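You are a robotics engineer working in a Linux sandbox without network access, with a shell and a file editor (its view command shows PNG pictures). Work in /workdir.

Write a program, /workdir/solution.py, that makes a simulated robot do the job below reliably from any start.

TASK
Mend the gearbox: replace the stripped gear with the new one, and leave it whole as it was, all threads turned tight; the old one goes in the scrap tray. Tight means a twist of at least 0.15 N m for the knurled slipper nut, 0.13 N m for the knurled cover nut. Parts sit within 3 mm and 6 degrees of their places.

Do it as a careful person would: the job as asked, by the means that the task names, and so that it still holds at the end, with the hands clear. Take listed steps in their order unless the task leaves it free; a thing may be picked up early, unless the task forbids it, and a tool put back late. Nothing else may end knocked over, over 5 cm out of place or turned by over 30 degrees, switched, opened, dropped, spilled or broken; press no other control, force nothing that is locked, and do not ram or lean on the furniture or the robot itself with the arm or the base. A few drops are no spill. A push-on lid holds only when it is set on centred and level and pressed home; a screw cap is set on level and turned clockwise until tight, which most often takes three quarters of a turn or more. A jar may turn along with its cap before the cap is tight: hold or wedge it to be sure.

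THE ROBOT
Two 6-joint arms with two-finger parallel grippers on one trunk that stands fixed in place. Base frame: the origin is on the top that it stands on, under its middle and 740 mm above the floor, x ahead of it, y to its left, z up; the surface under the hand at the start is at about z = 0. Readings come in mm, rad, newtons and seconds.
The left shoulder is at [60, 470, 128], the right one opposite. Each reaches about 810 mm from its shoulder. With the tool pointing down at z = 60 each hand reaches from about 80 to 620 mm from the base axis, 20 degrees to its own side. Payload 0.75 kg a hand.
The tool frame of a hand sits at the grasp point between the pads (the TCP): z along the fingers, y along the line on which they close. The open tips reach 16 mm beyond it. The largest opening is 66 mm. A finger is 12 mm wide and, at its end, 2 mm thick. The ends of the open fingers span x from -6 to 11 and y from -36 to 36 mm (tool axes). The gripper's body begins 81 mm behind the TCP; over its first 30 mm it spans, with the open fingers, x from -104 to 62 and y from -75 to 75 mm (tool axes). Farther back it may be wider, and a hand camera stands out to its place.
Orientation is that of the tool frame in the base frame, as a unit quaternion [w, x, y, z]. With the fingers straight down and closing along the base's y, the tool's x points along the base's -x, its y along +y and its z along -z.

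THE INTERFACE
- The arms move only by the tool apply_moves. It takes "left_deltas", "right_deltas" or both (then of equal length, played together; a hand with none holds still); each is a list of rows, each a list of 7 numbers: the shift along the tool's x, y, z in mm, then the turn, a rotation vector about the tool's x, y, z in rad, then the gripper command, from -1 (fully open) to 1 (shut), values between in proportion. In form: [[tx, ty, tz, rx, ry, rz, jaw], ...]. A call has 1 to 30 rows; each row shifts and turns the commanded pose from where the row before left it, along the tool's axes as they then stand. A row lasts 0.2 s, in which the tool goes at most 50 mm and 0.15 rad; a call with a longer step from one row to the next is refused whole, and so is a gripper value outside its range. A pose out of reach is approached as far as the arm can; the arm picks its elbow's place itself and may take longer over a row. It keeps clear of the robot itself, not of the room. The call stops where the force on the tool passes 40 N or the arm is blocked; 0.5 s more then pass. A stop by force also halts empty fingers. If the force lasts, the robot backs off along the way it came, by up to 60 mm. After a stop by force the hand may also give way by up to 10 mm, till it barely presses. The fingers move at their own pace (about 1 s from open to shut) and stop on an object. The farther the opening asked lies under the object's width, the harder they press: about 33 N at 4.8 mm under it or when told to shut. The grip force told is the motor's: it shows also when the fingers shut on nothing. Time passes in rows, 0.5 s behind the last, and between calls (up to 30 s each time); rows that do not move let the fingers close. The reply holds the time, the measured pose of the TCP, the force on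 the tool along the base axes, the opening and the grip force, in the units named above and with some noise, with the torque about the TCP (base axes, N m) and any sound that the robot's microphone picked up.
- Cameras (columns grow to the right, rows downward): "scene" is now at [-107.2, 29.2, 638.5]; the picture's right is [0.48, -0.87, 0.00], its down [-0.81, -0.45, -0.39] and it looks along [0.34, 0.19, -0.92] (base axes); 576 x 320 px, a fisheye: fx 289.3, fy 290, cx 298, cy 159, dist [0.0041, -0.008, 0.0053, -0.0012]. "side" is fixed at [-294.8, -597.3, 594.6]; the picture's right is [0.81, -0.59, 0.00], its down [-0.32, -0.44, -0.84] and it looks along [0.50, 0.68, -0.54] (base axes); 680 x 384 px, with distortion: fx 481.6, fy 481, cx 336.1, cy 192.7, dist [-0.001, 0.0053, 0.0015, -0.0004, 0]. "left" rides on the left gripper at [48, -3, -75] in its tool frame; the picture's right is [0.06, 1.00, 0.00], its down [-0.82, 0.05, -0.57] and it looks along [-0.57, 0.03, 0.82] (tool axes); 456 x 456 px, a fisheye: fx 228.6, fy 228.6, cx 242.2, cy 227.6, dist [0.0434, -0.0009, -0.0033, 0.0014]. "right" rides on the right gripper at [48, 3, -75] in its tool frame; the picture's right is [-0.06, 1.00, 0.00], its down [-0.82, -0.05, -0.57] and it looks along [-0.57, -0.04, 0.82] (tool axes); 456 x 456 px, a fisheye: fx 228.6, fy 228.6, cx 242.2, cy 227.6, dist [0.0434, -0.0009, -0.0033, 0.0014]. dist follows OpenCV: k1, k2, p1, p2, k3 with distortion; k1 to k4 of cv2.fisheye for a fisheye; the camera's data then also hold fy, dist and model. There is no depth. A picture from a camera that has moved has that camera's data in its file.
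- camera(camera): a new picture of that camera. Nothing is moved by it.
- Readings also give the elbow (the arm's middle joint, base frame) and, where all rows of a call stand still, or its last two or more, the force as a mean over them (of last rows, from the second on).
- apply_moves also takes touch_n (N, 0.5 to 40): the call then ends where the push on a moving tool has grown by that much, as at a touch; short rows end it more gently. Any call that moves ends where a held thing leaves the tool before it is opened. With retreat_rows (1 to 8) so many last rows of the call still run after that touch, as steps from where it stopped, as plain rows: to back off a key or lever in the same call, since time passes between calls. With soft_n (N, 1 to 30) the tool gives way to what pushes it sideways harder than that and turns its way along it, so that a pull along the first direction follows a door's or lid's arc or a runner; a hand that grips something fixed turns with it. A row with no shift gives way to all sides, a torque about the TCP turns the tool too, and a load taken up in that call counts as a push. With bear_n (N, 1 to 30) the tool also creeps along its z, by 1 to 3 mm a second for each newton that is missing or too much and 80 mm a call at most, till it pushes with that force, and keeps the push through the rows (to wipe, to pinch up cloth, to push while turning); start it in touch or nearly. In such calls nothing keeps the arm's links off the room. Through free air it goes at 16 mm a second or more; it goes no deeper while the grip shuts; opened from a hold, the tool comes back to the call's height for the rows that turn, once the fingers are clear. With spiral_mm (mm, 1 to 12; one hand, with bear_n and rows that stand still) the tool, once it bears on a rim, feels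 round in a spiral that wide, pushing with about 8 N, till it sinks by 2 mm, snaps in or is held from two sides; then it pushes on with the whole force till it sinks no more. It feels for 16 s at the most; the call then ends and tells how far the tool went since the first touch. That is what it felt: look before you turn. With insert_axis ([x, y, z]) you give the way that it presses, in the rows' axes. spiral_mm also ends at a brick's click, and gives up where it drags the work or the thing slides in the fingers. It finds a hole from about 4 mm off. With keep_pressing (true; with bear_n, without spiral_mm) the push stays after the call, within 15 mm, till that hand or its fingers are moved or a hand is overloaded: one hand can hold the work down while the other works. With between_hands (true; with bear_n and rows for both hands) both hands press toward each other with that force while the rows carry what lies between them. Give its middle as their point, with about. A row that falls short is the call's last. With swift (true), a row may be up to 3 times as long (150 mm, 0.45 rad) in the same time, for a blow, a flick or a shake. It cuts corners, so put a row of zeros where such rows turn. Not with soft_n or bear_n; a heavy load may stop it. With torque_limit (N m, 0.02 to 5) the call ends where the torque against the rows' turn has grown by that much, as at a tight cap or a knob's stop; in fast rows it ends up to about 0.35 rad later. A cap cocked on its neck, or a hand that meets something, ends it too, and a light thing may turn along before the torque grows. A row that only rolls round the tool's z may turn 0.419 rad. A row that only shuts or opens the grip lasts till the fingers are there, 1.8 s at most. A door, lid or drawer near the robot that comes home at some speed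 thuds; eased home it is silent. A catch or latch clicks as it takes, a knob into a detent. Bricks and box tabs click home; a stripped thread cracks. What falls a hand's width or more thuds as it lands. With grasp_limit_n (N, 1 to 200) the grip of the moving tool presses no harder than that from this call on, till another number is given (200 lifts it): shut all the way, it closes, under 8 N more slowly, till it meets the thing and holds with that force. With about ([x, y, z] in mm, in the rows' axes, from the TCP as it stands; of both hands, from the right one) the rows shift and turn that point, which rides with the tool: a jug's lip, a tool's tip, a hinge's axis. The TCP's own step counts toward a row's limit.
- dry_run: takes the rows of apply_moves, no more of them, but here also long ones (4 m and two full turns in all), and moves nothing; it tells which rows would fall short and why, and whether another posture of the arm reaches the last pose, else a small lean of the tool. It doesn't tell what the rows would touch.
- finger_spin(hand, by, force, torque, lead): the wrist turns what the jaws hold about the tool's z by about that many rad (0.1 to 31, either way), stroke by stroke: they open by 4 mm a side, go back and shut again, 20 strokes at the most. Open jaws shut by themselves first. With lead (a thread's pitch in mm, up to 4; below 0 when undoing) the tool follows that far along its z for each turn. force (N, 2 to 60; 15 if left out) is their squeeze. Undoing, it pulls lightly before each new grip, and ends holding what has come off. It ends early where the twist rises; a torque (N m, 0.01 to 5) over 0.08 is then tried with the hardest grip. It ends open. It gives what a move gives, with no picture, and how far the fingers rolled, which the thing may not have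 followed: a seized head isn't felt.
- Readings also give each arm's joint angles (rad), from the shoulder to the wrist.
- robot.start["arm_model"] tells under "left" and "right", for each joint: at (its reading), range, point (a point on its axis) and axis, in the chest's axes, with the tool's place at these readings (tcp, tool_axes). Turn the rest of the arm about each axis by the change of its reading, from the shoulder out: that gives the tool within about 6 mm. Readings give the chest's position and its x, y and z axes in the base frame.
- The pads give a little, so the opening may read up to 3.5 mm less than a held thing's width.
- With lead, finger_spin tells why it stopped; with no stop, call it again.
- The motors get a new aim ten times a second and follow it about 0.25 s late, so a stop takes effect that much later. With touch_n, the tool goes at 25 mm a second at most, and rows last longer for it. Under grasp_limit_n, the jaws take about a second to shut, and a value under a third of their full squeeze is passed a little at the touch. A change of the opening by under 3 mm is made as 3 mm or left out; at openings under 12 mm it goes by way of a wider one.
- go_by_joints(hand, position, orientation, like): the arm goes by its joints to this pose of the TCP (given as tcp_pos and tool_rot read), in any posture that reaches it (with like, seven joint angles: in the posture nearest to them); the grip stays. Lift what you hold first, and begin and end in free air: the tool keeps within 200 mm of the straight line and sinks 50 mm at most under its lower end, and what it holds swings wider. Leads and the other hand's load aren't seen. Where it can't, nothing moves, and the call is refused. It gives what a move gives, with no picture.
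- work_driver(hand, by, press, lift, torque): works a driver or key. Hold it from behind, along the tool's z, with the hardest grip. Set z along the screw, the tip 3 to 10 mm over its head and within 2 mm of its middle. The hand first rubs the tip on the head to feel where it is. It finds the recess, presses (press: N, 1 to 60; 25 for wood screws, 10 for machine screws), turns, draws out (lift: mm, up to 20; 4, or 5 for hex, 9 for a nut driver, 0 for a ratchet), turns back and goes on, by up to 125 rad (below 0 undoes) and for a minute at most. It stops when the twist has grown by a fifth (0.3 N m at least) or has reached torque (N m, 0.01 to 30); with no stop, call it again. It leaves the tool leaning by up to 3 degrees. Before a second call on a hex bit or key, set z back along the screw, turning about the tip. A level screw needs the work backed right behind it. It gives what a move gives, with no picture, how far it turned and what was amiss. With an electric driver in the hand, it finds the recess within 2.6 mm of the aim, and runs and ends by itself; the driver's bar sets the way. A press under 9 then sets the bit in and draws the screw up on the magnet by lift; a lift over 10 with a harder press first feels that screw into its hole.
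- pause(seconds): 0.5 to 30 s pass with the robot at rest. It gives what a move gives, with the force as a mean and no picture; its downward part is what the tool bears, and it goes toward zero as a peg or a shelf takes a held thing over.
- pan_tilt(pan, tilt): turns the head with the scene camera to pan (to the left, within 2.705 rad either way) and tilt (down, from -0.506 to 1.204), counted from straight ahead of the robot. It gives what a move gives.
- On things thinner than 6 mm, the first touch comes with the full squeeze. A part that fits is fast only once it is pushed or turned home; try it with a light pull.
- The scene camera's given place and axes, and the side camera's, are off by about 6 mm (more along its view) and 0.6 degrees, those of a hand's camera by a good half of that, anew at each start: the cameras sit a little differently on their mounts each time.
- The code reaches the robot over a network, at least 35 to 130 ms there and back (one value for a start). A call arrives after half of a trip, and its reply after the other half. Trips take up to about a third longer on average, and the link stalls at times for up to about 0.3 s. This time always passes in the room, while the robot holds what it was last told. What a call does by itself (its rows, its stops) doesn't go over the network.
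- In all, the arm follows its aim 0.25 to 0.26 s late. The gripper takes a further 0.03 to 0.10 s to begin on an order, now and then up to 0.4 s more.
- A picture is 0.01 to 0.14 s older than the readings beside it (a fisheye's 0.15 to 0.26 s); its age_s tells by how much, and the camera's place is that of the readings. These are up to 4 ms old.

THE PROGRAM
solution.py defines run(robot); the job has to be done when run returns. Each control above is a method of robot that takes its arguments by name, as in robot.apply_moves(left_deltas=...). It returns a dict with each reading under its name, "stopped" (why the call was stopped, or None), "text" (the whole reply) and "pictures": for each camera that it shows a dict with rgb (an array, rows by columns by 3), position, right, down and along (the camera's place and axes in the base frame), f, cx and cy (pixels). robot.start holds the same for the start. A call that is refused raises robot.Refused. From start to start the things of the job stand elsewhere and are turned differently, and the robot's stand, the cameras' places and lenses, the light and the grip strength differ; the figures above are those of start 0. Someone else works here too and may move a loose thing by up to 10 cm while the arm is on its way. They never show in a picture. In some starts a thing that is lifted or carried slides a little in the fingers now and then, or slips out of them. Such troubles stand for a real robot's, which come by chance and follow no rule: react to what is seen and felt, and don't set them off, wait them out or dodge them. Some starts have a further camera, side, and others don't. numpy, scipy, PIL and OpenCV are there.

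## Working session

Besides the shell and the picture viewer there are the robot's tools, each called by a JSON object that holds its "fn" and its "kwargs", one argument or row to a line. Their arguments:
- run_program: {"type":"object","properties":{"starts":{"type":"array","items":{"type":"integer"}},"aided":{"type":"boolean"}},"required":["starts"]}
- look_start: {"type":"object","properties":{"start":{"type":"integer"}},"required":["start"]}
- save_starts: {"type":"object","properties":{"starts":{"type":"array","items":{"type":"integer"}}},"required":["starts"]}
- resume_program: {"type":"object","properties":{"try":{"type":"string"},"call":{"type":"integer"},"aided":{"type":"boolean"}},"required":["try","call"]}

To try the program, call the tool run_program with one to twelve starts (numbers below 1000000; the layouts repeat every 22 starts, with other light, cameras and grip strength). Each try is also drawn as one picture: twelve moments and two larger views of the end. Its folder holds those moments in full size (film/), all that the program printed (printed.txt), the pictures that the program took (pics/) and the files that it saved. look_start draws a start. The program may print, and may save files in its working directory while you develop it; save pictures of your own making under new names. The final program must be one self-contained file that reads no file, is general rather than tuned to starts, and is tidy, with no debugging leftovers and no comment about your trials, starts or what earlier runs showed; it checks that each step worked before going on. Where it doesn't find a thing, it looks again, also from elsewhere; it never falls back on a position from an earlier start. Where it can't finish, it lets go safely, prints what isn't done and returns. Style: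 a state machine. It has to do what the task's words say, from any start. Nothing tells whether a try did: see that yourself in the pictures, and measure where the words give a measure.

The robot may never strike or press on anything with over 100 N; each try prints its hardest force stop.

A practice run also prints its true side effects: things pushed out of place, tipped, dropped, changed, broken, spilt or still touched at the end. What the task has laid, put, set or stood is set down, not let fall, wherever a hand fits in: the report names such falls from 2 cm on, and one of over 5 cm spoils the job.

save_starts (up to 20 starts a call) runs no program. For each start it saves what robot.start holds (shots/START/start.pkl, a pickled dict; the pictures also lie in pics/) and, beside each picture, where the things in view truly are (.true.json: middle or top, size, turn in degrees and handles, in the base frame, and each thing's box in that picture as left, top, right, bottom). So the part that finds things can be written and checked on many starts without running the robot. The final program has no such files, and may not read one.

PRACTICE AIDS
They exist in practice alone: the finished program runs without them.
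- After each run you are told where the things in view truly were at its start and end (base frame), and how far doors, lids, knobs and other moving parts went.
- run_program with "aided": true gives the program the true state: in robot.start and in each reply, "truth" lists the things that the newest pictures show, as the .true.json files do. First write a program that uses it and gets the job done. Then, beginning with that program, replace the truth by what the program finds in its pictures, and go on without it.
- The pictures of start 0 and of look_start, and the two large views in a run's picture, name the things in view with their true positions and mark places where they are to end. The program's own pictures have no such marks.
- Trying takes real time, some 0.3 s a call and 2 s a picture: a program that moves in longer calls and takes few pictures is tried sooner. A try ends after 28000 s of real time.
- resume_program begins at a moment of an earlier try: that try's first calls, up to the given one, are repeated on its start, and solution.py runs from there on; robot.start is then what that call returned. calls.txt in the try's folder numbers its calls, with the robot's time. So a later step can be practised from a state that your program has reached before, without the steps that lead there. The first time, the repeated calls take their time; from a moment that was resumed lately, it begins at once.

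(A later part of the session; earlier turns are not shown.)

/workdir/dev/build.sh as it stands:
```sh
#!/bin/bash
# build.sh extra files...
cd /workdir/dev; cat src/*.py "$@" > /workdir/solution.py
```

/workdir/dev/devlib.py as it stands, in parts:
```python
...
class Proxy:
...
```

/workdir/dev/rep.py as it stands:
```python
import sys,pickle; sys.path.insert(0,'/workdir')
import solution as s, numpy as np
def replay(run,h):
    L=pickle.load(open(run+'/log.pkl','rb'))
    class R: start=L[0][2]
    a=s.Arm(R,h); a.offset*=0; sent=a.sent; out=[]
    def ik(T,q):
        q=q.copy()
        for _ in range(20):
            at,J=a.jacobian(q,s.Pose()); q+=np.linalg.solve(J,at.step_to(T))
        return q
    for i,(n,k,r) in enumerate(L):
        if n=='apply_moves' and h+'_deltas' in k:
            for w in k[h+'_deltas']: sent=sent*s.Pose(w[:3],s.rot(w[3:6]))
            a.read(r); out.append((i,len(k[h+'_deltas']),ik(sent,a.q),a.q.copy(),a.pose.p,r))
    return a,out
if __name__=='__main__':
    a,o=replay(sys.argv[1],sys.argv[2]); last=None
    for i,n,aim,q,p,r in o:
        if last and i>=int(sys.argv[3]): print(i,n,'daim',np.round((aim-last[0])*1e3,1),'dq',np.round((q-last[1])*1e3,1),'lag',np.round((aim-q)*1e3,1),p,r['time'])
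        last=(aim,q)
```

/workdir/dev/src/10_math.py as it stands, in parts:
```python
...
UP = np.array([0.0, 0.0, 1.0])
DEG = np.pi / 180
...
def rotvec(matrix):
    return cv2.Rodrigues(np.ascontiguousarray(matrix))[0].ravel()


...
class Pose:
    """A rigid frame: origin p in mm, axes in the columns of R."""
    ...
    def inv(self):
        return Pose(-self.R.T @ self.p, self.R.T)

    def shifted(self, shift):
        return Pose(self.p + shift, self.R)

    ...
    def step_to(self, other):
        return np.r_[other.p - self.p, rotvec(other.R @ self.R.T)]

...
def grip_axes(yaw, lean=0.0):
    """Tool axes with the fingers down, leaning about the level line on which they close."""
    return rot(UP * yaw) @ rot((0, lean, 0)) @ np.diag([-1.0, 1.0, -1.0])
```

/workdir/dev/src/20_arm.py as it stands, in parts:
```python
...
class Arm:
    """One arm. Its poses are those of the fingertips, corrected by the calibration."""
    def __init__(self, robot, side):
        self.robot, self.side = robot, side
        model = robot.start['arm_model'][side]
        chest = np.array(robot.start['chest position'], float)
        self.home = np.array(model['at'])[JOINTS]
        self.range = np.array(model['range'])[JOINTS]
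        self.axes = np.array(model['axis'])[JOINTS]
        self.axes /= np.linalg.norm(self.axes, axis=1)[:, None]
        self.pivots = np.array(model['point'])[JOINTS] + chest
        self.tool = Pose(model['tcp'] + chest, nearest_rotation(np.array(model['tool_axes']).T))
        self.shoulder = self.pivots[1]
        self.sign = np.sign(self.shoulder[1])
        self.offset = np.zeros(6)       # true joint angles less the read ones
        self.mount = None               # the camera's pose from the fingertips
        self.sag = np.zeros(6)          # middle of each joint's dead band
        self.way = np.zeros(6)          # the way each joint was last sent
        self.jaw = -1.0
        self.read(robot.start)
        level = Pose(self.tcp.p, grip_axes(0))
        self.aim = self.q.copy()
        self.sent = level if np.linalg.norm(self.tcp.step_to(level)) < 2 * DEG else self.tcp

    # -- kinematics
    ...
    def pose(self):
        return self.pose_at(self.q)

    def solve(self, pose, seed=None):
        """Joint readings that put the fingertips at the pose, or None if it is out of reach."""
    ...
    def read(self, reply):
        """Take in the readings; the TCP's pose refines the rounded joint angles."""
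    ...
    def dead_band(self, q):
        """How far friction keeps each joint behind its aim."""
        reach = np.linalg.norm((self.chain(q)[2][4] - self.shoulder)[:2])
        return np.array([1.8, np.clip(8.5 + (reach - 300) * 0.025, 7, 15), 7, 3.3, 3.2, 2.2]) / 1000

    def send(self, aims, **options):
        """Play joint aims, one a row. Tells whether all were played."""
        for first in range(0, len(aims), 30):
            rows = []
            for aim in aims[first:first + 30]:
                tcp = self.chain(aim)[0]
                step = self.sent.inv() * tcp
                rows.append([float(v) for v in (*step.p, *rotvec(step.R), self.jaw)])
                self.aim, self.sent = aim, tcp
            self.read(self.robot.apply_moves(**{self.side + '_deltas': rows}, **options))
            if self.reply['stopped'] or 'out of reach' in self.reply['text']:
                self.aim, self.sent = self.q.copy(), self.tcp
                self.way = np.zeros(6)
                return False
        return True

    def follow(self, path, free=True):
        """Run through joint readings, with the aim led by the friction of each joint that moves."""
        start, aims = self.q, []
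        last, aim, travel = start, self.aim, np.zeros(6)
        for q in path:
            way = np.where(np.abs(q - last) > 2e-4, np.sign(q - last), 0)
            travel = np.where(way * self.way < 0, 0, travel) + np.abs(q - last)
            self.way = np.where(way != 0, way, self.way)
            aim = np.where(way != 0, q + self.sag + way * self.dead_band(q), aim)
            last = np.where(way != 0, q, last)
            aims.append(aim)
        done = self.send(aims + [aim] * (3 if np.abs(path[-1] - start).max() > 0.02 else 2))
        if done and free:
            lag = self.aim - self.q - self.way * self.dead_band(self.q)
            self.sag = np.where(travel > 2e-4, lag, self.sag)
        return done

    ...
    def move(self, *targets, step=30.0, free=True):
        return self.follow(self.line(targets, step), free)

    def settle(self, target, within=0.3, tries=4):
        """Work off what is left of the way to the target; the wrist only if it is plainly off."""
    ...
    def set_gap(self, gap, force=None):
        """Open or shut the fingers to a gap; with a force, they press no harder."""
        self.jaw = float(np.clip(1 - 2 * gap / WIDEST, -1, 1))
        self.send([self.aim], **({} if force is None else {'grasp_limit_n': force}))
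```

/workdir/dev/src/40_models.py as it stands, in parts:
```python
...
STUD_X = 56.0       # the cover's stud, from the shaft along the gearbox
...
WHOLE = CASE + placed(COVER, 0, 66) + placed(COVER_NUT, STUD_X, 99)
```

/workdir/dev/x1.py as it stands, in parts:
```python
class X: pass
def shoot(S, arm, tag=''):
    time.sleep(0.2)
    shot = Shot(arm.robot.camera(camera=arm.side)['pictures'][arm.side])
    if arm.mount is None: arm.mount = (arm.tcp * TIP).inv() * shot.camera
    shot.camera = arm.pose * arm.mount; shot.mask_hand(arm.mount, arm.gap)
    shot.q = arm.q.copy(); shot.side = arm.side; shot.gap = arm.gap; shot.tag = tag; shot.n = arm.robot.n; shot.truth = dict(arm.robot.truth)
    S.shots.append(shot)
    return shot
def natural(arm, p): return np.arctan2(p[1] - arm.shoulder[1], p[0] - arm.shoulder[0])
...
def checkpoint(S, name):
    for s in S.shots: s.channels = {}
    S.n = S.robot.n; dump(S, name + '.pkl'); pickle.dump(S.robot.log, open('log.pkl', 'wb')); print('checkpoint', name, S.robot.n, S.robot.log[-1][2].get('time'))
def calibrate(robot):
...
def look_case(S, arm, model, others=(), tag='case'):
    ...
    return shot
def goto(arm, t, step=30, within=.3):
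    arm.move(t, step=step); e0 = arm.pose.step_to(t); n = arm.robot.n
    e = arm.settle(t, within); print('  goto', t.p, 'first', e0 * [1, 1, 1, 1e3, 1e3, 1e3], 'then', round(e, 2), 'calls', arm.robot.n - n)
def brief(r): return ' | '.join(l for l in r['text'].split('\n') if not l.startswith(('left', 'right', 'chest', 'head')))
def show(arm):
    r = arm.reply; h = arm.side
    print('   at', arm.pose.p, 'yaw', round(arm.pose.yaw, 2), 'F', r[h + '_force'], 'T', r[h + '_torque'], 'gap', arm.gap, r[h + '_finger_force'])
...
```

{"fn": "run_program", "kwargs": {
  "starts": [21],
  "aided": true
}}

```text
start 21: the program ran to its end; ended at 95 s after 88 calls; force stops 0; side effects: none; picture: runs/010_start21/film.png
truly, at the start (base frame, mm): gearbox case middle [206.0, 8.0, 65.0], turned -52.0 degrees; new gear middle [174.0, 315.0, 12.0], turned -87.0 degrees; clutch cover middle [219.0, -9.0, 102.0], turned -52.0 degrees; knurled cover nut middle [242.0, -38.0, 105.0], turned -52.0 degrees; scrap tray top [156.0, -211.0, 4.0], turned -112.0 degrees; leaflet middle [431.0, 18.0, 133.0], turned -88.0 degrees; scrap tray middle [156.0, -211.0, 14.0], turned -112.0 degrees; ribbed board middle [177.0, 267.0, 7.0], turned -87.0 degrees
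truly, at the end (base frame, mm): gearbox case middle [206.0, 8.0, 65.0], turned -52.0 degrees; new gear middle [174.0, 315.0, 12.0], turned -87.0 degrees; clutch cover middle [219.0, -9.0, 102.0], turned -52.0 degrees; knurled cover nut middle [242.0, -38.0, 105.0], turned -52.0 degrees; scrap tray top [156.0, -211.0, 4.0], turned -112.0 degrees; scrap tray middle [156.0, -211.0, 14.0], turned -112.0 degrees; ribbed board middle [177.0, 267.0, 7.0], turned -87.0 degrees; leaflet middle [431.0, 18.0, 133.0], turned -88.0 degrees; sensor plug middle [285.0, 535.0, 6.0], turned 90.0 degrees
]
 [ -0.3   5.4   0.1   0.0   0.0   0.0  -0.1   0.9   0.9   3.8  24.8   2.6]
 [ -0.1   5.4   0.1   0.0   0.0   0.0   0.2   0.5   0.9   0.3  34.2   1.0]
 [  0.1   5.5   0.4   0.0   0.0   0.0   0.0   0.5   0.6   0.3  34.2   1.0]
 [  0.1   5.5   0.4   0.0   0.0   0.0  -0.5   0.7   0.6   0.3  34.2   1.0]
 [  0.3   5.6   0.4   0.0   0.0   0.0  -0.8   0.8   0.5   0.3  34.2   1.0]
 [  0.3   5.6   0.4   0.0   0.0   0.0   0.3   0.1   0.4   2.0  41.2   1.0]
 [  0.4   5.7   0.4   0.0   0.0   0.0   0.2   0.3   1.1   2.0  41.2   1.0]]
[[  0.1  -0.1   0.1   0.0   0.0   0.0   0.0   0.0   0.0   0.1  -0.0   7.1]
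 [  0.1   0.0   0.2   0.0   0.0   0.0   0.0   0.0   0.0   0.1  -0.0   7.1]
 [  0.2   0.1   0.3   0.0   0.0   0.0  -0.2  -0.1  -0.3   0.2  -0.1  11.5]
 [  0.3   0.2   0.4   0.0   0.0   0.0  -0.2  -0.1  -0.3   0.2  -0.1  11.5]
 [  0.3   0.5   0.7   0.0   0.0   0.0  -0.2  -0.1  -0.3   0.2  -0.1  11.5]
 [  0.4   0.6   0.8   0.0   0.0   0.0  -0.3  -0.1  -0.3   0.2  -0.1  11.5]
 [  0.5   0.7   0.8   0.0   0.0   0.0  -0.3  -0.1  -0.3   1.1  -2.0  19.7]
 [  0.5   0.7   0.8   0.0   0.0   0.0  -0.3  -0.1  -0.3   1.1  -2.0  19.7]
 [  0.5   0.8   0.9   0.0   0.0   0.0  -0.4  -0.2  -0.2   1.1  -2.0  19.7]
 [  0.7   0.8   1.1   0.0   0.0   0.0  -0.4  -0.2  -0.2   1.1  -2.0  19.7]
 [  0.7   0.8   1.1   0.0   0.0   0.0  -0.4  -0.2  -0.2   1.1  -2.0  19.7]
 [ -0.1   1.1   1.1  -0.7  -1.9   0.0  -0.4  -0.2  -0.2  -1.4  -0.9  26.0]
 [ -0.1   1.1   1.2  -0.7  -1.9   0.0  -0.4  -0.1  -0.3  -1.4  -0.9  26.0]
 [  0.1   1.0   2.1   0.5  -4.4   0.0  -0.4  -0.2  -0.4   1.2  -2.0  26.0]
 [  0.2   1.1   2.2   0.5  -4.4   0.0  -0.4  -0.3  -0.5  -1.4  -1.0  27.9]
 [  0.2   1.1   2.3   0.5  -4.4   0.0  -0.4  -0.3  -0.5  -1.4  -1.0  27.9]
 [  0.3   1.1   2.3   0.5  -4.4   0.0  -0.4  -0.3  -0.5  -1.4  -1.0  27.9]
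 [  0.3   1.1   2.4   0.5  -4.4   0.0  -0.4  -0.3  -0.5  -1.4  -1.0  30.5]
 [  0.4   1.2   2.5   0.5  -4.4   0.0  -0.4  -0.3  -0.5  -1.3  -1.0  36.8]
 [  0.4   1.1   2.5   0.5  -4.4   0.0  -0.4  -0.3  -0.4  -1.3  -1.0  36.8]
 [  0.5   1.2   2.6   0.5  -4.4   0.0  -0.4  -0.3  -0.4  -1.3  -1.0  36.8]
 [  0.5   1.2   2.6   0.5  -4.4   0.0  -0.4  -0.3  -0.3  -1.3  -1.0  36.8]
 [  0.5   1.3   2.4  -0.7  -1.9   0.0  -0.5  -0.3  -0.3  -1.2  -1.0  39.4]
 [  0.6   1.3   2.4  -0.7  -1.9   0.0  -0.5  -0.3  -0.2  -1.2  -1.1  41.2]
 [  0.3   0.8   3.5   0.5  -4.4   0.0  -0.5  -0.3  -0.1  -1.2  -1.1  43.1]
 [  0.4   0.8   3.6   0.5  -4.4   0.0  -0.4  -0.4  -0.1  -1.1  -1.1  47.6]]
checkpoint x 88 94.8
```

```bash
cd /workdir; head -62 runs/010_start21/printed.txt
```

```text
[[  1.1  -0.3  -0.2   0.0   0.0   0.0   0.0   0.4  -0.1   0.0   0.0   0.0]
 [  1.2  -0.3  -0.2   0.0   0.0   0.0  -0.5   0.6  -0.1   0.0   0.0   0.0]
 [  1.8  -0.1   0.8   0.0   0.0   0.0  -0.6   0.7  -0.2   0.7  -1.9  -0.1]
 [  1.8  -0.1   0.8   0.0   0.0   0.0  -0.5  -0.0  -0.4  10.1   1.5   1.8]
 [  1.9  -0.1   0.8   0.0   0.0   0.0  -0.6   0.0  -0.5  10.1   1.5   1.8]
 [  2.0   0.0   0.7   0.0   0.0   0.0  -0.6   0.2  -0.7  10.1   1.5   1.8]
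 [  3.4   0.4   0.1   0.0   0.0   0.0  -0.7   0.2  -0.8  10.1   1.5   1.8]
 [  3.5   0.4   0.1   0.0   0.0   0.0  -0.8   0.3  -0.9  10.1   1.6  -0.0]
 [  3.6   0.5   0.1  -0.7  -1.9   0.0  -0.8   0.4  -1.0  10.1   1.6  -0.0]
 [  4.2   0.6  -0.1  -0.7  -1.9   0.0  -0.1   0.4  -1.0  18.3   2.4   1.8]
 [  4.3   0.6  -0.1  -0.7  -1.9   0.0  -0.1   0.4  -1.0  18.3   2.4   1.8]
 [  4.5   0.6  -0.1  -0.7  -1.9   0.0   0.4   0.5  -1.2  19.5   4.9   1.9]
 [  4.6   0.7  -0.1  -0.7  -1.9   0.0   0.4   0.5  -1.3  19.5   4.9   1.9]
 [  4.7   0.7  -0.1  -0.7  -1.9   0.0   0.2   0.6  -1.4  19.5   4.9   1.9]
 [  5.0   0.8   0.5   0.0   0.0   0.0  -0.1   0.0  -1.3  22.7   1.9  -0.1]
 [  5.2   0.8   0.5   0.0   0.0   0.0  -0.2   0.2  -1.4  22.7   1.9  -0.1]
 [  5.0   0.6   0.5   1.2  -2.6   0.0  -0.3   0.4  -1.4  22.7   2.0  -2.0]
 [  5.2   0.7   0.2   0.5  -4.4   0.0  -0.3   0.4  -1.5  22.7   2.0  -2.0]
 [  5.7   0.2   0.2   0.5  -4.4   0.0   0.3   0.6  -0.6  32.1   5.4  -2.0]
 [  6.8   0.4   0.5  -0.7  -1.9   0.0   0.3   0.7  -0.7  32.1   5.4  -2.0]
 [  6.8   0.4   0.5  -0.7  -1.9   0.0   0.2   0.6  -0.8  32.1   5.4  -2.0]
 [  6.8   0.4   0.4   1.2  -2.6  -0.7  -0.2   0.8  -1.0  32.1   5.4  -2.0]
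 [  6.9   0.3   0.3   1.2  -2.6  -0.7  -0.3   0.9  -0.9  39.1   3.7  -2.1]
 [  7.0   0.2   0.2   1.2  -2.6  -0.7  -0.6   0.9  -0.9  39.1   3.7  -2.1]
 [  7.1   0.0   0.2   1.2  -2.6  -0.7  -0.7   0.8  -1.0  39.8   1.8  -2.1]
 [  7.2   0.0   0.2   1.2  -2.6  -0.7  -0.7   0.9  -1.1  39.8   1.8  -2.1]]
[[ -0.3   0.7   0.1   0.0   0.0   0.0  -0.1   0.0  -0.1   0.0   0.0   0.0]
 [ -0.3   0.8   0.1   0.0   0.0   0.0  -0.2   0.0  -0.2   0.0   0.0   0.0]
 [ -0.2   0.8   0.2   0.0   0.0   0.0   0.1  -0.1   0.8   1.7   7.0  -0.0]
 [ -0.1   0.9   0.2   0.0   0.0   0.0  -0.0  -0.1   0.7   2.4   5.1  -0.0]
 [ -0.0   0.9   0.2   0.0   0.0   0.0  -0.1   0.0   0.6   2.4   5.1  -0.0]
 [  0.1   2.0   0.4   0.0   0.0   0.0  -0.1   0.0   0.5   2.4   5.1  -0.0]
 [ -0.1   3.1   0.4   0.0   0.0   0.0  -0.1   0.0   0.5   1.7   7.0  -0.0]
 [  0.0   3.1   0.4   0.0   0.0   0.0   0.4  -0.2   1.3   4.1  12.2   0.6]
 [  0.0   3.1   0.3   0.0   0.0   0.0  -0.1  -0.0   1.1   4.1  12.2   0.6]
 [  0.1   3.2   0.2   0.0   0.0   0.0  -0.2   0.0   0.9   4.1  12.2   0.6]
 [  0.2   3.3   0.2   0.0   0.0   0.0   0.8   0.6   0.6   1.4  19.7   0.8]
 [  0.2   3.4   0.1   0.0   0.0   0.0   0.7   0.7   0.5   1.4  19.7   0.8]
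 [  0.2   3.4   0.1   0.0   0.0   0.0   0.6   0.7   0.3   1.4  19.7   0.8]
 [  0.0   3.9  -0.0   0.0   0.0   0.0   0.4   0.7   0.2   0.7  21.6   0.9]
 [ -0.0   4.0  -0.0   0.0   0.0   0.0   0.2   0.7   1.4   3.7  24.8   0.8]
 [  0.1   4.0  -0.0   0.0   0.0   0.0   0.2   0.8   1.2   3.7  24.8   0.8]
 [  0.2   4.1  -0.0   0.0   0.0   0.0   0.1   0.8   1.1   3.7  24.8   0.8]
 [ -0.1   4.8   0.2   0.0   0.0   0.0   0.0   0.8   1.1   3.7  24.8   0.8]
 [ -0.3   5.4   0.2   0.0   0.0   0.0  -0.1   0.8   1.0   3.7  24.8   0.8]
 [ -0.3   5.4   0.1   0.0   0.0   0.0  -0.1   0.9   0.9   3.8  24.8   2.6]
 [ -0.1   5.4   0.1   0.0   0.0   0.0   0.2   0.5   0.9   0.3  34.2   1.0]
 [  0.1   5.5   0.4   0.0   0.0   0.0   0.0   0.5   0.6   0.3  34.2   1.0]
 [  0.1   5.5   0.4   0.0   0.0   0.0  -0.5   0.7   0.6   0.3  34.2   1.0]
 [  0.3   5.6   0.4   0.0   0.0   0.0  -0.8   0.8   0.5   0.3  34.2   1.0]
 [  0.3   5.6   0.4   0.0   0.0   0.0   0.3   0.1   0.4   2.0  41.2   1.0]
 [  0.4   5.7   0.4   0.0   0.0   0.0   0.2   0.3   1.1   2.0  41.2   1.0]]
[[  0.1  -0.1   0.1   0.0   0.0   0.0   0.0   0.0   0.0   0.1  -0.0   7.1]
 [  0.1   0.0   0.2   0.0   0.0   0.0   0.0   0.0   0.0   0.1  -0.0   7.1]
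 [  0.2   0.1   0.3   0.0   0.0   0.0  -0.2  -0.1  -0.3   0.2  -0.1  11.5]
 [  0.3   0.2   0.4   0.0   0.0   0.0  -0.2  -0.1  -0.3   0.2  -0.1  11.5]
 [  0.3   0.5   0.7   0.0   0.0   0.0  -0.2  -0.1  -0.3   0.2  -0.1  11.5]
 [  0.4   0.6   0.8   0.0   0.0   0.0  -0.3  -0.1  -0.3   0.2  -0.1  11.5]
 [  0.5   0.7   0.8   0.0   0.0   0.0  -0.3  -0.1  -0.3   1.1  -2.0  19.7]
 [  0.5   0.7   0.8   0.0   0.0   0.0  -0.3  -0.1  -0.3   1.1  -2.0  19.7]
 [  0.5   0.8   0.9   0.0   0.0   0.0  -0.4  -0.2  -0.2   1.1  -2.0  19.7]
 [  0.7   0.8   1.1   0.0   0.0   0.0  -0.4  -0.2  -0.2   1.1  -2.0  19.7]
```

```bash
cd /workdir/dev; cat > m.py <<'E'
def run(robot):
    robot = Proxy(robot); S = X(); S.robot = robot; S.shots = []; T = robot.truth
    arms = [Arm(robot, 'left'), Arm(robot, 'right')]
    for a in arms:
        p = a.pose.p
        a.move(Pose([p[0] - 60, p[1], max(p[2], 250)], a.pose.R)); a.move(Pose([260, a.sign * 125, 200], grip_axes(-a.sign * 1.05)))
    def go(tl, rr, n=1, still=2):
        l = [0, tl, 0, 0, 0, 0, -1]; r = [0, 0, 0, rr, 0, 0, -1]; z = [[0] * 6 + [-1]] * still
        return robot.apply_moves(left_deltas=[l] * n + z, right_deltas=[r] * n + z)
    r0 = go(0, 0)
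    def m(r):
        P = []
        for a in arms:
            a.read(r0); t0 = a.tcp; a.read(r); d = t0.inv() * a.tcp; P.append(np.r_[d.p, rotvec(d.R) * 1e3])
        return P[0][1], P[1][3]
    def pr(t, o): o = np.array(o); print(t, *[np.array2string(o[:, i], formatter={'float': lambda x: '%5.1f' % x}) for i in (0, 1)], sep='\n')
    for rep in range(3):
        go(-10, -.05); go(2, .01, 5)
        pr('steps', [m(go(.25, .0015, still=1)) for i in range(16)]); go(-4, -.024)
    go(-10, -.05); go(2, .01, 5)
    pr('still', [m(go(0, 0, still=0)) for i in range(14)])
    o = []
    for i in range(10): go(-10, -.05); o.append(m(go(2, .01, 5)))
    pr('repeat', o)
    o = []
    for i in range(10): go(-10, -.05); o.append(m(go(2, .01, 5, still=15)))
    pr('repeat long still', o)
    checkpoint(S, 'x')
E
./build.sh devlib.py x1.py m.py
```

```text
(no output)
```

{"fn": "run_program", "kwargs": {
  "starts": [21],
  "aided": true
}}

```text
start 21: the program ran to its end; ended at 174 s after 118 calls; force stops 0; side effects: none; picture: runs/011_start21/film.png
truly, at the start (base frame, mm): gearbox case middle [206.0, 8.0, 65.0], turned -52.0 degrees; new gear middle [174.0, 315.0, 12.0], turned -87.0 degrees; clutch cover middle [219.0, -9.0, 102.0], turned -52.0 degrees; knurled cover nut middle [242.0, -38.0, 105.0], turned -52.0 degrees; scrap tray top [156.0, -211.0, 4.0], turned -112.0 degrees; leaflet middle [431.0, 18.0, 133.0], turned -88.0 degrees; scrap tray middle [156.0, -211.0, 14.0], turned -112.0 degrees; ribbed board middle [177.0, 267.0, 7.0], turned -87.0 degrees
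truly, at the end (base frame, mm): gearbox case middle [206.0, 8.0, 65.0], turned -52.0 degrees; new gear middle [174.0, 315.0, 12.0], turned -87.0 degrees; clutch cover middle [219.0, -9.0, 102.0], turned -52.0 degrees; knurled cover nut middle [242.0, -38.0, 105.0], turned -52.0 degrees; scrap tray top [156.0, -211.0, 4.0], turned -112.0 degrees; leaflet middle [431.0, 18.0, 133.0], turned -88.0 degrees; scrap tray middle [156.0, -211.0, 14.0], turned -112.0 degrees; ribbed board middle [177.0, 267.0, 7.0], turned -87.0 degrees
steps
[ -0.2  -0.2   0.6   0.6   0.8   0.9   0.9   1.1   1.4   1.4   1.5   2.5   2.6   2.6   2.8   2.8]
[ -1.3  -1.3  -1.3   3.9   3.9   3.9   8.4   8.4   8.4  13.9  13.9  13.9  13.9  21.1  21.1  21.1]
steps
[ -0.1  -0.0  -0.0  -0.0  -0.0  -0.0   0.3   0.3   0.4   0.8   0.8   0.8   1.1   1.4   1.4   1.4]
[  0.2   0.2   5.7   5.7   5.7   5.7  10.1  10.1  10.1  14.6  14.6  14.6  14.6  21.8  21.8  21.8]
steps
[ -2.0  -1.9  -0.9  -0.8  -0.8  -0.7  -0.5  -0.2   0.9   0.8   0.8   0.8   0.9   0.9   0.8   0.9]
[ -0.8   3.7   3.7   3.7   3.7   8.1  12.6  12.6  12.6  12.6  12.6  19.8  19.8  19.8  19.8  27.0]
still
[ -3.0  -3.0  -3.0  -2.9  -2.9  -2.9  -2.9  -2.9  -2.9  -2.9  -2.8  -2.8  -2.7  -2.7]
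[  0.2   0.2   0.2   0.2   0.2   0.2   0.2  -0.5  -0.5   0.2   0.2   0.2   0.2   0.2]
repeat
[ -3.7  -3.0  -3.3  -2.2  -2.1  -1.9  -2.4  -2.7  -3.6  -2.8]
[ -1.5  -2.5  -1.8   3.7  -2.5   2.7  -3.5   1.7  -0.8  -3.5]
repeat long still
[ -2.5  -2.7  -2.1  -2.3  -3.1  -2.1  -1.9  -2.8  -3.0  -3.1]
[ -0.8  -4.3   0.2  -1.8  -2.5  -4.3  -2.5  -2.5  -4.3  -2.5]
checkpoint x 118 173.8
```

```bash
cd /workdir/dev; cat > fr8.py <<'E'
from rep import *
np.set_printoptions(formatter={'float':lambda x:'%5.1f'%x})
a,o=replay(sys.argv[1],'left'); b,o2=replay(sys.argv[1],'right')
q0=o[2][3];q1=o2[2][3]
for k in list(range(3,24))+list(range(41,64))+list(range(77,96,2)):
    x,y=o[k],o2[k]
    print('%3d'%x[0],'L a',(x[2]-o[2][2])[[0,5]]*1e3,'q',(x[3]-q0)*1e3,'| R a',(y[2]-o2[2][2])[[0,3,5]]*1e3,'q',(y[3]-q1)*1e3,round(x[5]['time']-o[k-1][5]['time'],1))
E
python fr8.py ../runs/011_start21
```

```text
  6 L a [ 25.6  25.7] q [ 23.9   0.3  -0.3  -0.2  -0.3  23.5] | R a [-24.9  50.0 -26.0] q [-17.3   5.0  -0.4  45.3   1.3 -24.2] 1.1
  7 L a [ -0.0   0.0] q [  0.9  -1.8   1.1  -0.2  -0.8   3.2] | R a [  0.0  -0.0   0.0] q [ -2.5   4.5   1.6   1.8  -0.4  -7.5] 2.1
  8 L a [ -0.6  -0.6] q [  0.4  -1.9   1.1  -0.1  -0.8   3.0] | R a [  0.7  -1.5   0.8] q [ -1.6   4.6   1.8   1.5  -0.4  -7.2] 1.0
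  9 L a [ -1.3  -1.3] q [  0.4  -2.0   1.0  -0.1  -0.7   3.0] | R a [  1.5  -3.0   1.6] q [ -1.2   5.4   1.3   1.5  -0.2  -5.6] 1.0
 10 L a [ -1.9  -1.9] q [ -1.5  -2.2   1.6  -0.1  -1.2   1.8] | R a [  2.2  -4.5   2.3] q [ -1.1   5.5   1.5   1.5  -0.2  -5.6] 0.9
 11 L a [ -2.6  -2.6] q [ -1.6  -2.4   1.3  -0.0  -1.8   1.8] | R a [  3.0  -6.0   3.1] q [  2.4   5.7   6.7  -3.4  -4.6  -1.7] 1.0
 12 L a [ -3.2  -3.2] q [ -2.1  -2.5   1.2  -0.0  -1.8   0.2] | R a [  3.7  -7.5   3.9] q [  3.6   5.7   6.9  -3.7  -4.6  -0.7] 1.0
 13 L a [ -3.8  -3.9] q [ -2.2  -2.9   1.9  -0.1  -2.8   0.1] | R a [  4.5  -9.0   4.7] q [  3.6   5.2   7.8  -3.7  -5.1  -0.7] 1.0
 14 L a [ -4.5  -4.5] q [ -2.2  -2.9   1.9  -0.1  -2.8   0.1] | R a [  5.2 -10.5   5.5] q [  7.0   5.9   7.8  -8.9  -5.5   3.9] 1.0
 15 L a [ -5.1  -5.1] q [ -2.5  -3.2   2.0  -0.2  -2.6   0.1] | R a [  6.0 -12.0   6.2] q [  7.2   6.0   8.0  -8.8  -5.4   3.9] 0.9
 16 L a [ -5.8  -5.8] q [ -3.8  -3.9   1.8   0.1  -2.2  -1.7] | R a [  6.7 -13.5   7.0] q [  7.1   6.0   8.2  -8.8  -5.4   3.9] 1.0
 17 L a [ -6.4  -6.4] q [ -3.7  -4.3   1.6  -0.1  -2.4  -1.7] | R a [  7.5 -15.0   7.8] q [  7.7   4.9   9.8 -13.8  -6.5   4.8] 1.0
 18 L a [ -7.1  -7.1] q [ -3.8  -4.7   1.7  -0.2  -2.6  -1.8] | R a [  8.2 -16.5   8.6] q [ 10.9   4.9  10.0 -14.1  -6.4   8.6] 0.9
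 19 L a [ -7.7  -7.7] q [ -6.5  -4.4   1.9  -0.1  -2.7  -3.9] | R a [  9.0 -18.0   9.4] q [ 10.8   4.8  10.1 -14.2  -6.3   8.6] 1.1
 20 L a [ -8.3  -8.3] q [ -6.6  -4.6   1.9  -0.1  -2.6  -4.0] | R a [  9.7 -19.5  10.1] q [ 10.9   4.4  10.4 -14.1  -5.9   8.6] 1.0
 21 L a [ -9.0  -9.0] q [ -6.7  -4.7   2.0  -0.2  -2.5  -4.0] | R a [ 10.5 -21.0  10.9] q [ 11.8   4.8  10.6 -20.8  -6.2  10.8] 0.9
 22 L a [ -9.6  -9.6] q [ -6.9  -4.7   2.0  -0.5  -2.5  -5.5] | R a [ 11.2 -22.5  11.7] q [ 11.8   4.7  10.6 -20.8  -6.1  10.8] 1.0
 23 L a [-10.3 -10.3] q [ -6.9  -4.8   1.9  -0.5  -2.4  -5.5] | R a [ 12.0 -24.0  12.5] q [ 11.8   4.7  10.6 -20.8  -6.1  10.8] 1.0
 24 L a [ -0.0   0.0] q [ -2.1  -4.9   1.9  -0.6  -2.4  -0.6] | R a [ -0.0   0.0  -0.0] q [  7.4   4.9  10.5  -3.1  -5.5  -3.8] 1.2
 25 L a [ 25.6  25.7] q [ 25.8  -4.8   1.3  -0.5  -2.6  26.0] | R a [-24.9  50.0 -26.0] q [-17.1   5.5  10.2  47.6  -5.0 -26.1] 1.2
 26 L a [ -0.0   0.0] q [  0.3  -6.6   3.0  -0.2  -2.9   3.0] | R a [  0.0  -0.0  -0.0] q [  2.1   5.1  11.0  -0.1  -5.4  -3.3] 2.0
 44 L a [ 25.6  25.7] q [ 28.7  -8.4   1.5  -0.5   1.1  28.9] | R a [-24.9  50.0 -26.0] q [-17.6   6.3   8.7  46.8  -0.3 -24.1] 1.1
 45 L a [ -0.0   0.0] q [  5.2  -8.5   1.4  -0.4   1.2   8.7] | R a [  0.0  -0.0  -0.0] q [  0.3   6.2   9.3   1.7  -2.0  -3.1] 2.0
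 46 L a [ -0.6  -0.6] q [  5.2  -8.6   1.3  -0.4   1.3   8.7] | R a [  0.7  -1.5   0.8] q [  0.6   6.2   9.3   1.9  -1.9  -3.0] 1.0
 47 L a [ -1.3  -1.3] q [  4.9  -8.9   1.2  -0.1   0.8   7.2] | R a [  1.5  -3.0   1.6] q [  4.3   6.0   9.1  -3.2  -1.8   1.7] 1.0
 48 L a [ -1.9  -1.9] q [  2.6  -8.7   1.3  -0.7   0.9   5.1] | R a [  2.2  -4.5   2.3] q [  5.4   6.0   8.9  -3.6  -1.9   3.5] 1.0
 49 L a [ -2.6  -2.6] q [  2.5  -8.8   1.1  -0.8   0.9   5.1] | R a [  3.0  -6.0   3.1] q [  5.4   6.1   9.0  -3.6  -1.9   3.5] 0.9
 50 L a [ -3.2  -3.2] q [  2.5  -8.8   1.1  -0.8   0.9   5.1] | R a [  3.7  -7.5   3.9] q [  5.5   6.0   8.8  -3.5  -2.0   3.5] 1.0
 51 L a [ -3.8  -3.9] q [  1.8  -8.9   0.9  -0.3   0.9   4.9] | R a [  4.5  -9.0   4.7] q [  6.4   6.1   8.8  -8.8  -1.9   1.5] 1.0
 52 L a [ -4.5  -4.5] q [  1.2 -10.0   1.4  -0.2  -1.3   3.3] | R a [  5.2 -10.5   5.5] q [  6.3   6.1   8.5 -12.4  -2.0   2.0] 1.0
 53 L a [ -5.1  -5.1] q [  0.8 -10.1   1.6  -0.4  -1.2   3.1] | R a [  6.0 -12.0   6.2] q [  7.0   6.2   8.4 -13.7  -2.1   1.7] 0.9
 54 L a [ -5.8  -5.8] q [ -1.4 -10.1   1.6  -1.7  -1.1   1.8] | R a [  6.7 -13.5   7.0] q [  7.0   6.3   8.2 -13.7  -2.2   1.7] 1.0
 55 L a [ -6.4  -6.4] q [ -1.8 -10.2   1.7  -0.4  -1.0   1.7] | R a [  7.5 -15.0   7.8] q [  7.0   6.8   7.3 -13.7  -1.7   1.7] 1.0
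 56 L a [ -7.1  -7.1] q [ -1.4 -10.2   1.9  -1.7  -1.0   1.8] | R a [  8.2 -16.5   8.6] q [  7.1   6.7   7.2 -13.5  -1.7   2.2] 1.0
 57 L a [ -7.7  -7.7] q [ -1.4 -10.2   1.9  -1.7  -1.0   1.8] | R a [  9.0 -18.0   9.4] q [ 11.0   6.9   6.5 -19.4  -0.6   6.5] 1.0
 58 L a [ -8.3  -8.3] q [ -1.4 -10.1   2.2  -1.7  -0.9   1.8] | R a [  9.7 -19.5  10.1] q [ 11.0   6.9   6.5 -19.4  -0.6   6.5] 1.0
 59 L a [ -9.0  -9.0] q [ -1.4 -10.6   3.0  -1.7  -1.4   1.8] | R a [ 10.5 -21.0  10.9] q [ 11.0   7.2   6.3 -19.4  -0.4   6.5] 0.9
 60 L a [ -9.6  -9.6] q [ -1.3 -10.5   3.2  -1.7  -1.4   1.9] | R a [ 11.2 -22.5  11.7] q [ 11.1   7.3   6.4 -19.3  -0.4   6.5] 1.0
 61 L a [-10.3 -10.3] q [ -1.5 -10.6   3.3  -1.8  -1.4   1.8] | R a [ 12.0 -24.0  12.5] q [ 15.1   7.2   6.7 -25.9  -0.3  11.7] 1.0
 62 L a [ -0.0   0.0] q [  1.4 -10.3   3.2  -1.6  -1.6   3.3] | R a [ -0.0   0.0   0.0] q [ 10.8   7.2   6.8  -8.9  -0.2   6.8] 1.2
 63 L a [ 25.6  25.7] q [ 27.9 -10.3   2.5  -0.4  -1.4  28.7] | R a [-24.9  50.0 -26.0] q [-15.6   7.6   6.8  43.5  -4.3 -20.9] 1.2
 64 L a [ -0.0   0.0] q [  8.5 -10.4   4.0  -2.0  -2.6  10.3] | R a [ -0.0   0.0  -0.0] q [  5.5   7.6   6.6  -0.2  -4.1   2.0] 1.9
 65 L a [ -0.0   0.0] q [  8.4 -10.5   4.1  -2.1  -2.5  10.3] | R a [ -0.0   0.0  -0.0] q [  5.5   7.5   6.5  -0.2  -4.1   2.0] 0.9
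 66 L a [ -0.0   0.0] q [  8.4 -10.5   4.1  -2.1  -2.5  10.3] | R a [ -0.0   0.0  -0.0] q [  5.5   8.1   5.5  -0.2  -3.7   2.0] 0.7
 80 L a [ -0.0   0.0] q [  9.8 -11.3   4.0  -1.6  -1.4  12.1] | R a [  0.0  -0.0   0.0] q [  0.4   8.6   5.1   1.9  -3.5  -7.4] 2.0
 82 L a [ -0.0   0.0] q [  8.3 -11.5   3.7  -1.6  -2.6  10.3] | R a [  0.0  -0.0   0.0] q [  0.5   9.2   5.5   2.2  -3.4  -3.3] 1.9
 84 L a [ -0.0   0.0] q [  9.7 -11.6   3.2  -2.2  -1.6  12.1] | R a [  0.0  -0.0  -0.0] q [  1.1   9.1   5.2   1.5   0.3  -1.4] 2.0
 86 L a [ -0.0   0.0] q [  6.7 -12.0   3.8  -2.0  -2.2   9.1] | R a [ -0.0   0.0  -0.0] q [  4.3   8.1   9.1  -3.2  -4.3  -3.4] 1.9
 88 L a [ -0.0   0.0] q [  5.9 -11.7   3.4  -1.6  -1.0   8.9] | R a [  0.0  -0.0  -0.0] q [  1.8   7.5  10.6   1.9  -5.6  -1.5] 2.0
 90 L a [ -0.0   0.0] q [  5.7 -11.6   3.6  -1.9  -2.9   8.9] | R a [ -0.0   0.0  -0.0] q [  4.2   7.8  10.5  -2.9  -2.8  -1.3] 2.0
 92 L a [ -0.0   0.0] q [  7.0 -11.9   4.3  -1.8  -2.7   9.2] | R a [  0.0  -0.0  -0.0] q [  1.0   7.7  10.7   3.3  -5.3  -1.4] 2.0
 94 L a [ -0.0   0.0] q [  7.6 -12.0   3.3  -1.9  -2.8  10.1] | R a [ -0.0   0.0  -0.0] q [  4.1   7.6  12.1  -2.0  -2.3  -1.3] 2.0
 96 L a [ -0.0   0.0] q [  9.4 -12.1   6.0  -1.6  -3.5  12.0] | R a [ -0.0   0.0  -0.0] q [  4.0   6.9  10.9   0.1  -4.1  -1.3] 1.9
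 98 L a [ -0.0   0.0] q [  7.8 -12.3   6.8  -2.0  -3.3  10.1] | R a [  0.0  -0.0  -0.0] q [ -0.2   7.5   8.9   2.9  -2.3  -3.4] 2.0
```

```bash
cd /workdir/dev; python - <<'E'
s=open('src/20_arm.py').read()
s=s.replace("""        level = Pose(self.tcp.p, grip_axes(0))
        self.aim = self.q.copy()
        self.sent = level if np.linalg.norm(self.tcp.step_to(level)) < 2 * DEG else self.tcp
""","""        self.aim, self.sent = self.q.copy(), self.tcp
""")
s=s.replace("np.array([1.8, np.clip(8.5 + (reach - 300) * 0.025, 7, 15), 7, 3.3, 3.2, 2.2])","np.array([1.8, np.clip(8 + (reach - 300) * 0.025, 7, 14), 5.5, 2.4, 2.4, 1.8])")
s=s.replace("self.sag = np.where(travel > 2e-4, lag, self.sag)","self.sag += (lag - self.sag) * np.where(travel > 2e-4, np.clip(0.5 + 2 * travel.max(), 0, 1), 0)")
s=s.replace("aim = np.where(way != 0, q + self.sag + way * self.dead_band(q), aim)","aim = q + self.sag + self.way * self.dead_band(q)")
s=s.replace("""        last, aim, travel = start, self.aim, np.zeros(6)
""","""        last, travel = start, np.zeros(6)
        self.way = np.zeros(6)
""")
open('src/20_arm.py','w').write(s)
s=open('x1.py').read()
s=s.replace("def goto(arm, t, step=30, within=.3):","def goto(arm, t, step=30, within=.7):")
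s=s.replace("e0 * [1, 1, 1, 1e3, 1e3, 1e3]","e0[:3]")
s+='''
def arc(arm, p, y0, y1, lean=0, rise=0, free=True):
    n = int(abs(y1 - y0) / .14 + 1); path = []; q = arm.q
    for i in range(1, n + 1):
        R = grip_axes(y0 + (y1 - y0) * i / n, lean); q = arm.solve(Pose(p + UP * rise * i / n + R[:, 0] * 1.0, R), q); path.append(q)
    return arm.follow(path, free)
'''
open('x1.py','w').write(s)
E
cat > m.py <<'E'
def run(robot):
    robot = Proxy(robot); S = calibrate(robot); a = S.arms[1]
    y0 = natural(a, S.places['case'].p) - 1.3; R = grip_axes(y0)
    N = lambda z: Pose(S.places['case']((STUD_X, 0, z)) + R[:, 0], R)
    a.set_gap(32); a.move(N(170)); goto(a, N(130)); look_case(S, a, WHOLE)
    goto(a, N(102.5), 5); shoot(S, a, 'at nut'); checkpoint(S, 'atnut')
    P = S.places['case']((STUD_X, 0, 102.5))
    for i in range(12):
        a.set_gap(0, 20); show(a)
        arc(a, P, y0, y0 + .3, free=False); show(a)
        arc(a, P, y0 + .3, y0 + 2.6, rise=.4, free=False); show(a); z0 = a.pose.p[2]
        t = a.pose; a.move(t.shifted(UP * 6), step=3, free=False); show(a)
        shoot(S, a, 'spun'); print(i, 'rise', a.pose.p[2] - z0, robot.truth['knurled cover nut'])
        if a.pose.p[2] - z0 > 3: break
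        a.move(t, free=False); a.set_gap(30); P = P + UP * .4
        arc(a, P, y0 + 2.6, y0); a.settle(Pose(P + R[:, 0], R), .8, 2)
    checkpoint(S, 'spun')
E
./build.sh devlib.py x1.py m.py
```

```text
(no output)
```

{"fn": "run_program", "kwargs": {
  "starts": [21],
  "aided": true
}}

```text
start 21: the program crashed; ended at 273 s after 148 calls; force stops 0; side effects: slipper cover is still touched; picture: runs/012_start21/film.png
truly, at the start (base frame, mm): gearbox case middle [206.0, 8.0, 65.0], turned -52.0 degrees; new gear middle [174.0, 315.0, 12.0], turned -87.0 degrees; clutch cover middle [219.0, -9.0, 102.0], turned -52.0 degrees; knurled cover nut middle [242.0, -38.0, 105.0], turned -52.0 degrees; scrap tray top [156.0, -211.0, 4.0], turned -112.0 degrees; leaflet middle [431.0, 18.0, 133.0], turned -88.0 degrees; scrap tray middle [156.0, -211.0, 14.0], turned -112.0 degrees; ribbed board middle [177.0, 267.0, 7.0], turned -87.0 degrees
truly, at the end (base frame, mm): gearbox case middle [255.0, -3.0, 80.0], turned -128.0 degrees; new gear middle [174.0, 315.0, 12.0], turned -87.0 degrees; clutch cover middle [264.0, -37.0, 104.0], turned -129.0 degrees; knurled cover nut middle [244.0, -69.0, 110.0], turned -34.0 degrees; scrap tray top [156.0, -211.0, 4.0], turned -112.0 degrees; leaflet middle [431.0, 18.0, 133.0], turned -88.0 degrees; scrap tray middle [156.0, -211.0, 14.0], turned -112.0 degrees; ribbed board middle [177.0, 267.0, 7.0], turned -87.0 degrees; sensor plug middle [285.0, 535.0, 6.0], turned 90.0 degrees; sensor plug middle [285.0, 577.0, 6.0], turned 90.0 degrees; sensor lead middle [388.0, 556.0, 3.0]; blue phase plug middle [282.0, 621.0, 6.0], turned 90.0 degrees; blue phase plug middle [282.0,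 663.0, 6.0], turned 90.0 degrees; blue phase lead middle [388.0, 642.0, 3.0]
9 F [-3.2, -17.5, 0.3] T [0.06, -0.14, -0.04] gap 18.4 18.5
   at [253.67 -44.92 105.07] yaw -0.6 F [9.1, 6.6, 1.0] T [-0.22, 0.01, -0.01] gap 18.4 18.3
   at [252.55 -46.29 105.2 ] yaw -0.59 F [0.7, -3.0, -14.4] T [0.17, -0.17, 0.01] gap 18.4 18.3
7 rise 0.1375160871047001 {'name': 'knurled cover nut', 'centre': [247.0, -43.0, 109.0], 'size': [20.0, 20.0, 13.0], 'yaw': -23.0, 'tilt': 0, 'foot_top_z': [102.0, 115.0]}
   at [245.95 -42.82 105.4 ] yaw 3.1 F [2.1, -7.4, -0.2] T [0.15, -0.05, 0.05] gap 18.8 17.3
   at [246.33 -43.66 105.43] yaw -2.88 F [-1.0, -17.1, 1.8] T [0.02, -0.28, -0.03] gap 18.8 17.7
   at [252.52 -44.59 105.71] yaw -0.6 F [4.9, -3.2, -5.3] T [-0.13, 0.17, -0.09] gap 18.4 17.3
   at [251.9  -45.04 105.93] yaw -0.6 F [1.9, -3.2, -13.5] T [0.13, -0.26, 0.0] gap 18.4 17.2
8 rise 0.214448515278022 {'name': 'knurled cover nut', 'centre': [248.0, -43.0, 109.0], 'size': [20.0, 20.0, 13.0], 'yaw': 9.0, 'tilt': 0, 'foot_top_z': [102.0, 115.0]}
   at [267.74 -54.    99.47] yaw 2.98 F [0.0, -4.8, 11.3] T [-0.16, 0.03, 0.0] gap 0.0 0.1
   at [276.99 -62.29  90.94] yaw -3.05 F [-1.6, -12.4, 9.3] T [0.06, -0.11, -0.08] gap 0.0 0.1
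   at [267.11 -55.38  94.96] yaw -0.73 F [1.6, 0.5, 9.5] T [0.12, -0.28, -0.16] gap 0.0 0.1
Traceback (most recent call last):
  File "solution.py", line 762, in run
    t = a.pose; a.move(t.shifted(UP * 6), step=3, free=False); show(a)
                ~~~~~~^^^^^^^^^^^^^^^^^^^^^^^^^^^^^^^^^^^^^^^
  File "solution.py", line 227, in move
    return self.follow(self.line(targets, step), free)
           ~~~~~~~~~~~^^^^^^^^^^^^^^^^^^^^^^^^^^^^^^^^
  File "solution.py", line 206, in follow
    done = self.send(aims + [aim] * (3 if np.abs(path[-1] - start).max() > 0.02 else 2))
  File "solution.py", line 187, in send
    self.read(self.robot.apply_moves(**{self.side + '_deltas': rows}, **options))
              ~~~~~~~~~~~~~~~~~~~~~~^^^^^^^^^^^^^^^^^^^^^^^^^^^^^^^^^^^^^^^^^^^^
  File "solution.py", line 649, in call
    r = getattr(s.r, name)(**k); s.n += 1; s.note(r)
Refused: row 1 steps farther than a row can; nothing moved
```

```bash
cd /workdir; head -32 runs/012_start21/printed.txt
```

```text
left mount [ 1.11 -2.13 -3.76 -0.36  0.2   0.18]
right mount [-4.32 -0.31 -2.86 -0.01 -0.2   0.16]
median 0.3834497944789494 0.3914683039400878 [array([-1.52,  0.24, -0.02,  2.52,  1.4 ,  1.65]), array([ 1.06,  0.15, -0.12, -2.14, -1.57, -2.95])]
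case [ 0.9  -0.04  0.    0.    0.    0.99]
board [-2.63 -1.18  0.    0.    0.    0.46]
tray [ 4.26 -0.8   0.    0.    0.    0.24]
checkpoint cal 48 83.9
  goto [242.99 -37.9  130.  ] first [-0.02  0.49 -0.24] then 0.55 calls 0
look right [ 0.91 -0.42 -0.54 -0.16] z -0.54 tilt 0.31 115 161
  goto [243.77 -38.43 101.96] first [ 0.07 -1.69 -1.66] then 0.8 calls 4
checkpoint atnut 58 None
   at [243.31 -38.69 101.82] yaw 3.12 F [6.7, 13.4, 0.9] T [-0.28, 0.13, 0.01] gap 18.8 17.7
   at [243.44 -38.9  101.94] yaw -2.88 F [-4.0, -8.8, -0.7] T [0.3, -0.04, -0.08] gap 18.8 18.0
   at [244.5  -38.86 102.38] yaw -0.58 F [0.3, 4.1, 0.4] T [0.0, 0.12, -0.09] gap 18.8 17.9
   at [242.25 -41.32 103.18] yaw -0.57 F [-3.1, -4.4, -9.8] T [0.28, -0.03, -0.06] gap 18.8 17.9
0 rise 0.796923167172082 {'name': 'knurled cover nut', 'centre': [240.0, -40.0, 106.0], 'size': [20.0, 20.0, 13.0], 'yaw': 98.0, 'tilt': 0, 'foot_top_z': [100.0, 113.0]}
   at [245.52 -40.45 102.22] yaw 3.11 F [-3.0, -7.4, 0.1] T [0.28, -0.02, 0.03] gap 18.8 17.6
   at [245.51 -40.03 102.32] yaw -2.88 F [-2.5, -9.7, 0.0] T [0.35, -0.02, -0.07] gap 18.8 17.0
   at [242.27 -39.32 102.6 ] yaw -0.58 F [1.5, 4.4, -4.3] T [-0.16, 0.2, -0.05] gap 18.8 17.8
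   at [240.03 -41.57 103.31] yaw -0.57 F [-3.3, -4.4, -15.9] T [0.31, -0.05, -0.02] gap 18.8 17.6
1 rise 0.717532601807207 {'name': 'knurled cover nut', 'centre': [240.0, -42.0, 107.0], 'size': [20.0, 20.0, 13.0], 'yaw': -109.0, 'tilt': 0, 'foot_top_z': [100.0, 113.0]}
   at [245.71 -42.52 103.19] yaw 3.1 F [3.5, 5.0, 5.4] T [-0.22, 0.24, -0.03] gap 18.8 18.4
   at [245.62 -41.71 103.15] yaw -2.88 F [-5.4, -14.4, -0.8] T [0.34, -0.17, -0.02] gap 18.8 18.1
   at [242.6  -40.23 103.39] yaw -0.58 F [-0.1, 0.6, -1.6] T [-0.13, 0.16, -0.03] gap 18.8 18.3
   at [241.33 -41.86 103.59] yaw -0.57 F [-3.6, -5.5, -15.0] T [0.36, -0.03, -0.04] gap 18.8 18.3
2 rise 0.1940435960962219 {'name': 'knurled cover nut', 'centre': [242.0, -42.0, 107.0], 'size': [20.0, 20.0, 13.0], 'yaw': 41.0, 'tilt': 0, 'foot_top_z': [100.0, 113.0]}
   at [244.97 -42.41 103.  ] yaw 3.11 F [2.0, 2.9, 0.0] T [-0.26, 0.01, 0.05] gap 18.8 18.4
   at [245.03 -42.39 103.09] yaw -2.88 F [-4.6, -11.9, 0.7] T [0.21, -0.22, 0.04] gap 18.8 18.3
   at [245.46 -42.28 103.41] yaw -0.59 F [3.3, 5.9, 1.4] T [-0.16, 0.17, -0.04] gap 18.8 18.9
   at [243.73 -44.27 103.82] yaw -0.59 F [-1.5, -3.9, -14.8] T [0.28, -0.06, 0.0] gap 18.8 18.9
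3 rise 0.41234379329384296 {'name': 'knurled cover nut', 'centre': [242.0, -44.0, 107.0], 'size': [20.0, 20.0, 13.0], 'yaw': -170.0, 'tilt': 0, 'foot_top_z': [101.0, 114.0]}
   at [246.89 -43.06 103.  ] yaw 3.1 F [0.0, -9.0, 4.1] T [-0.24, 0.06, 0.04] gap 18.8 18.9
```

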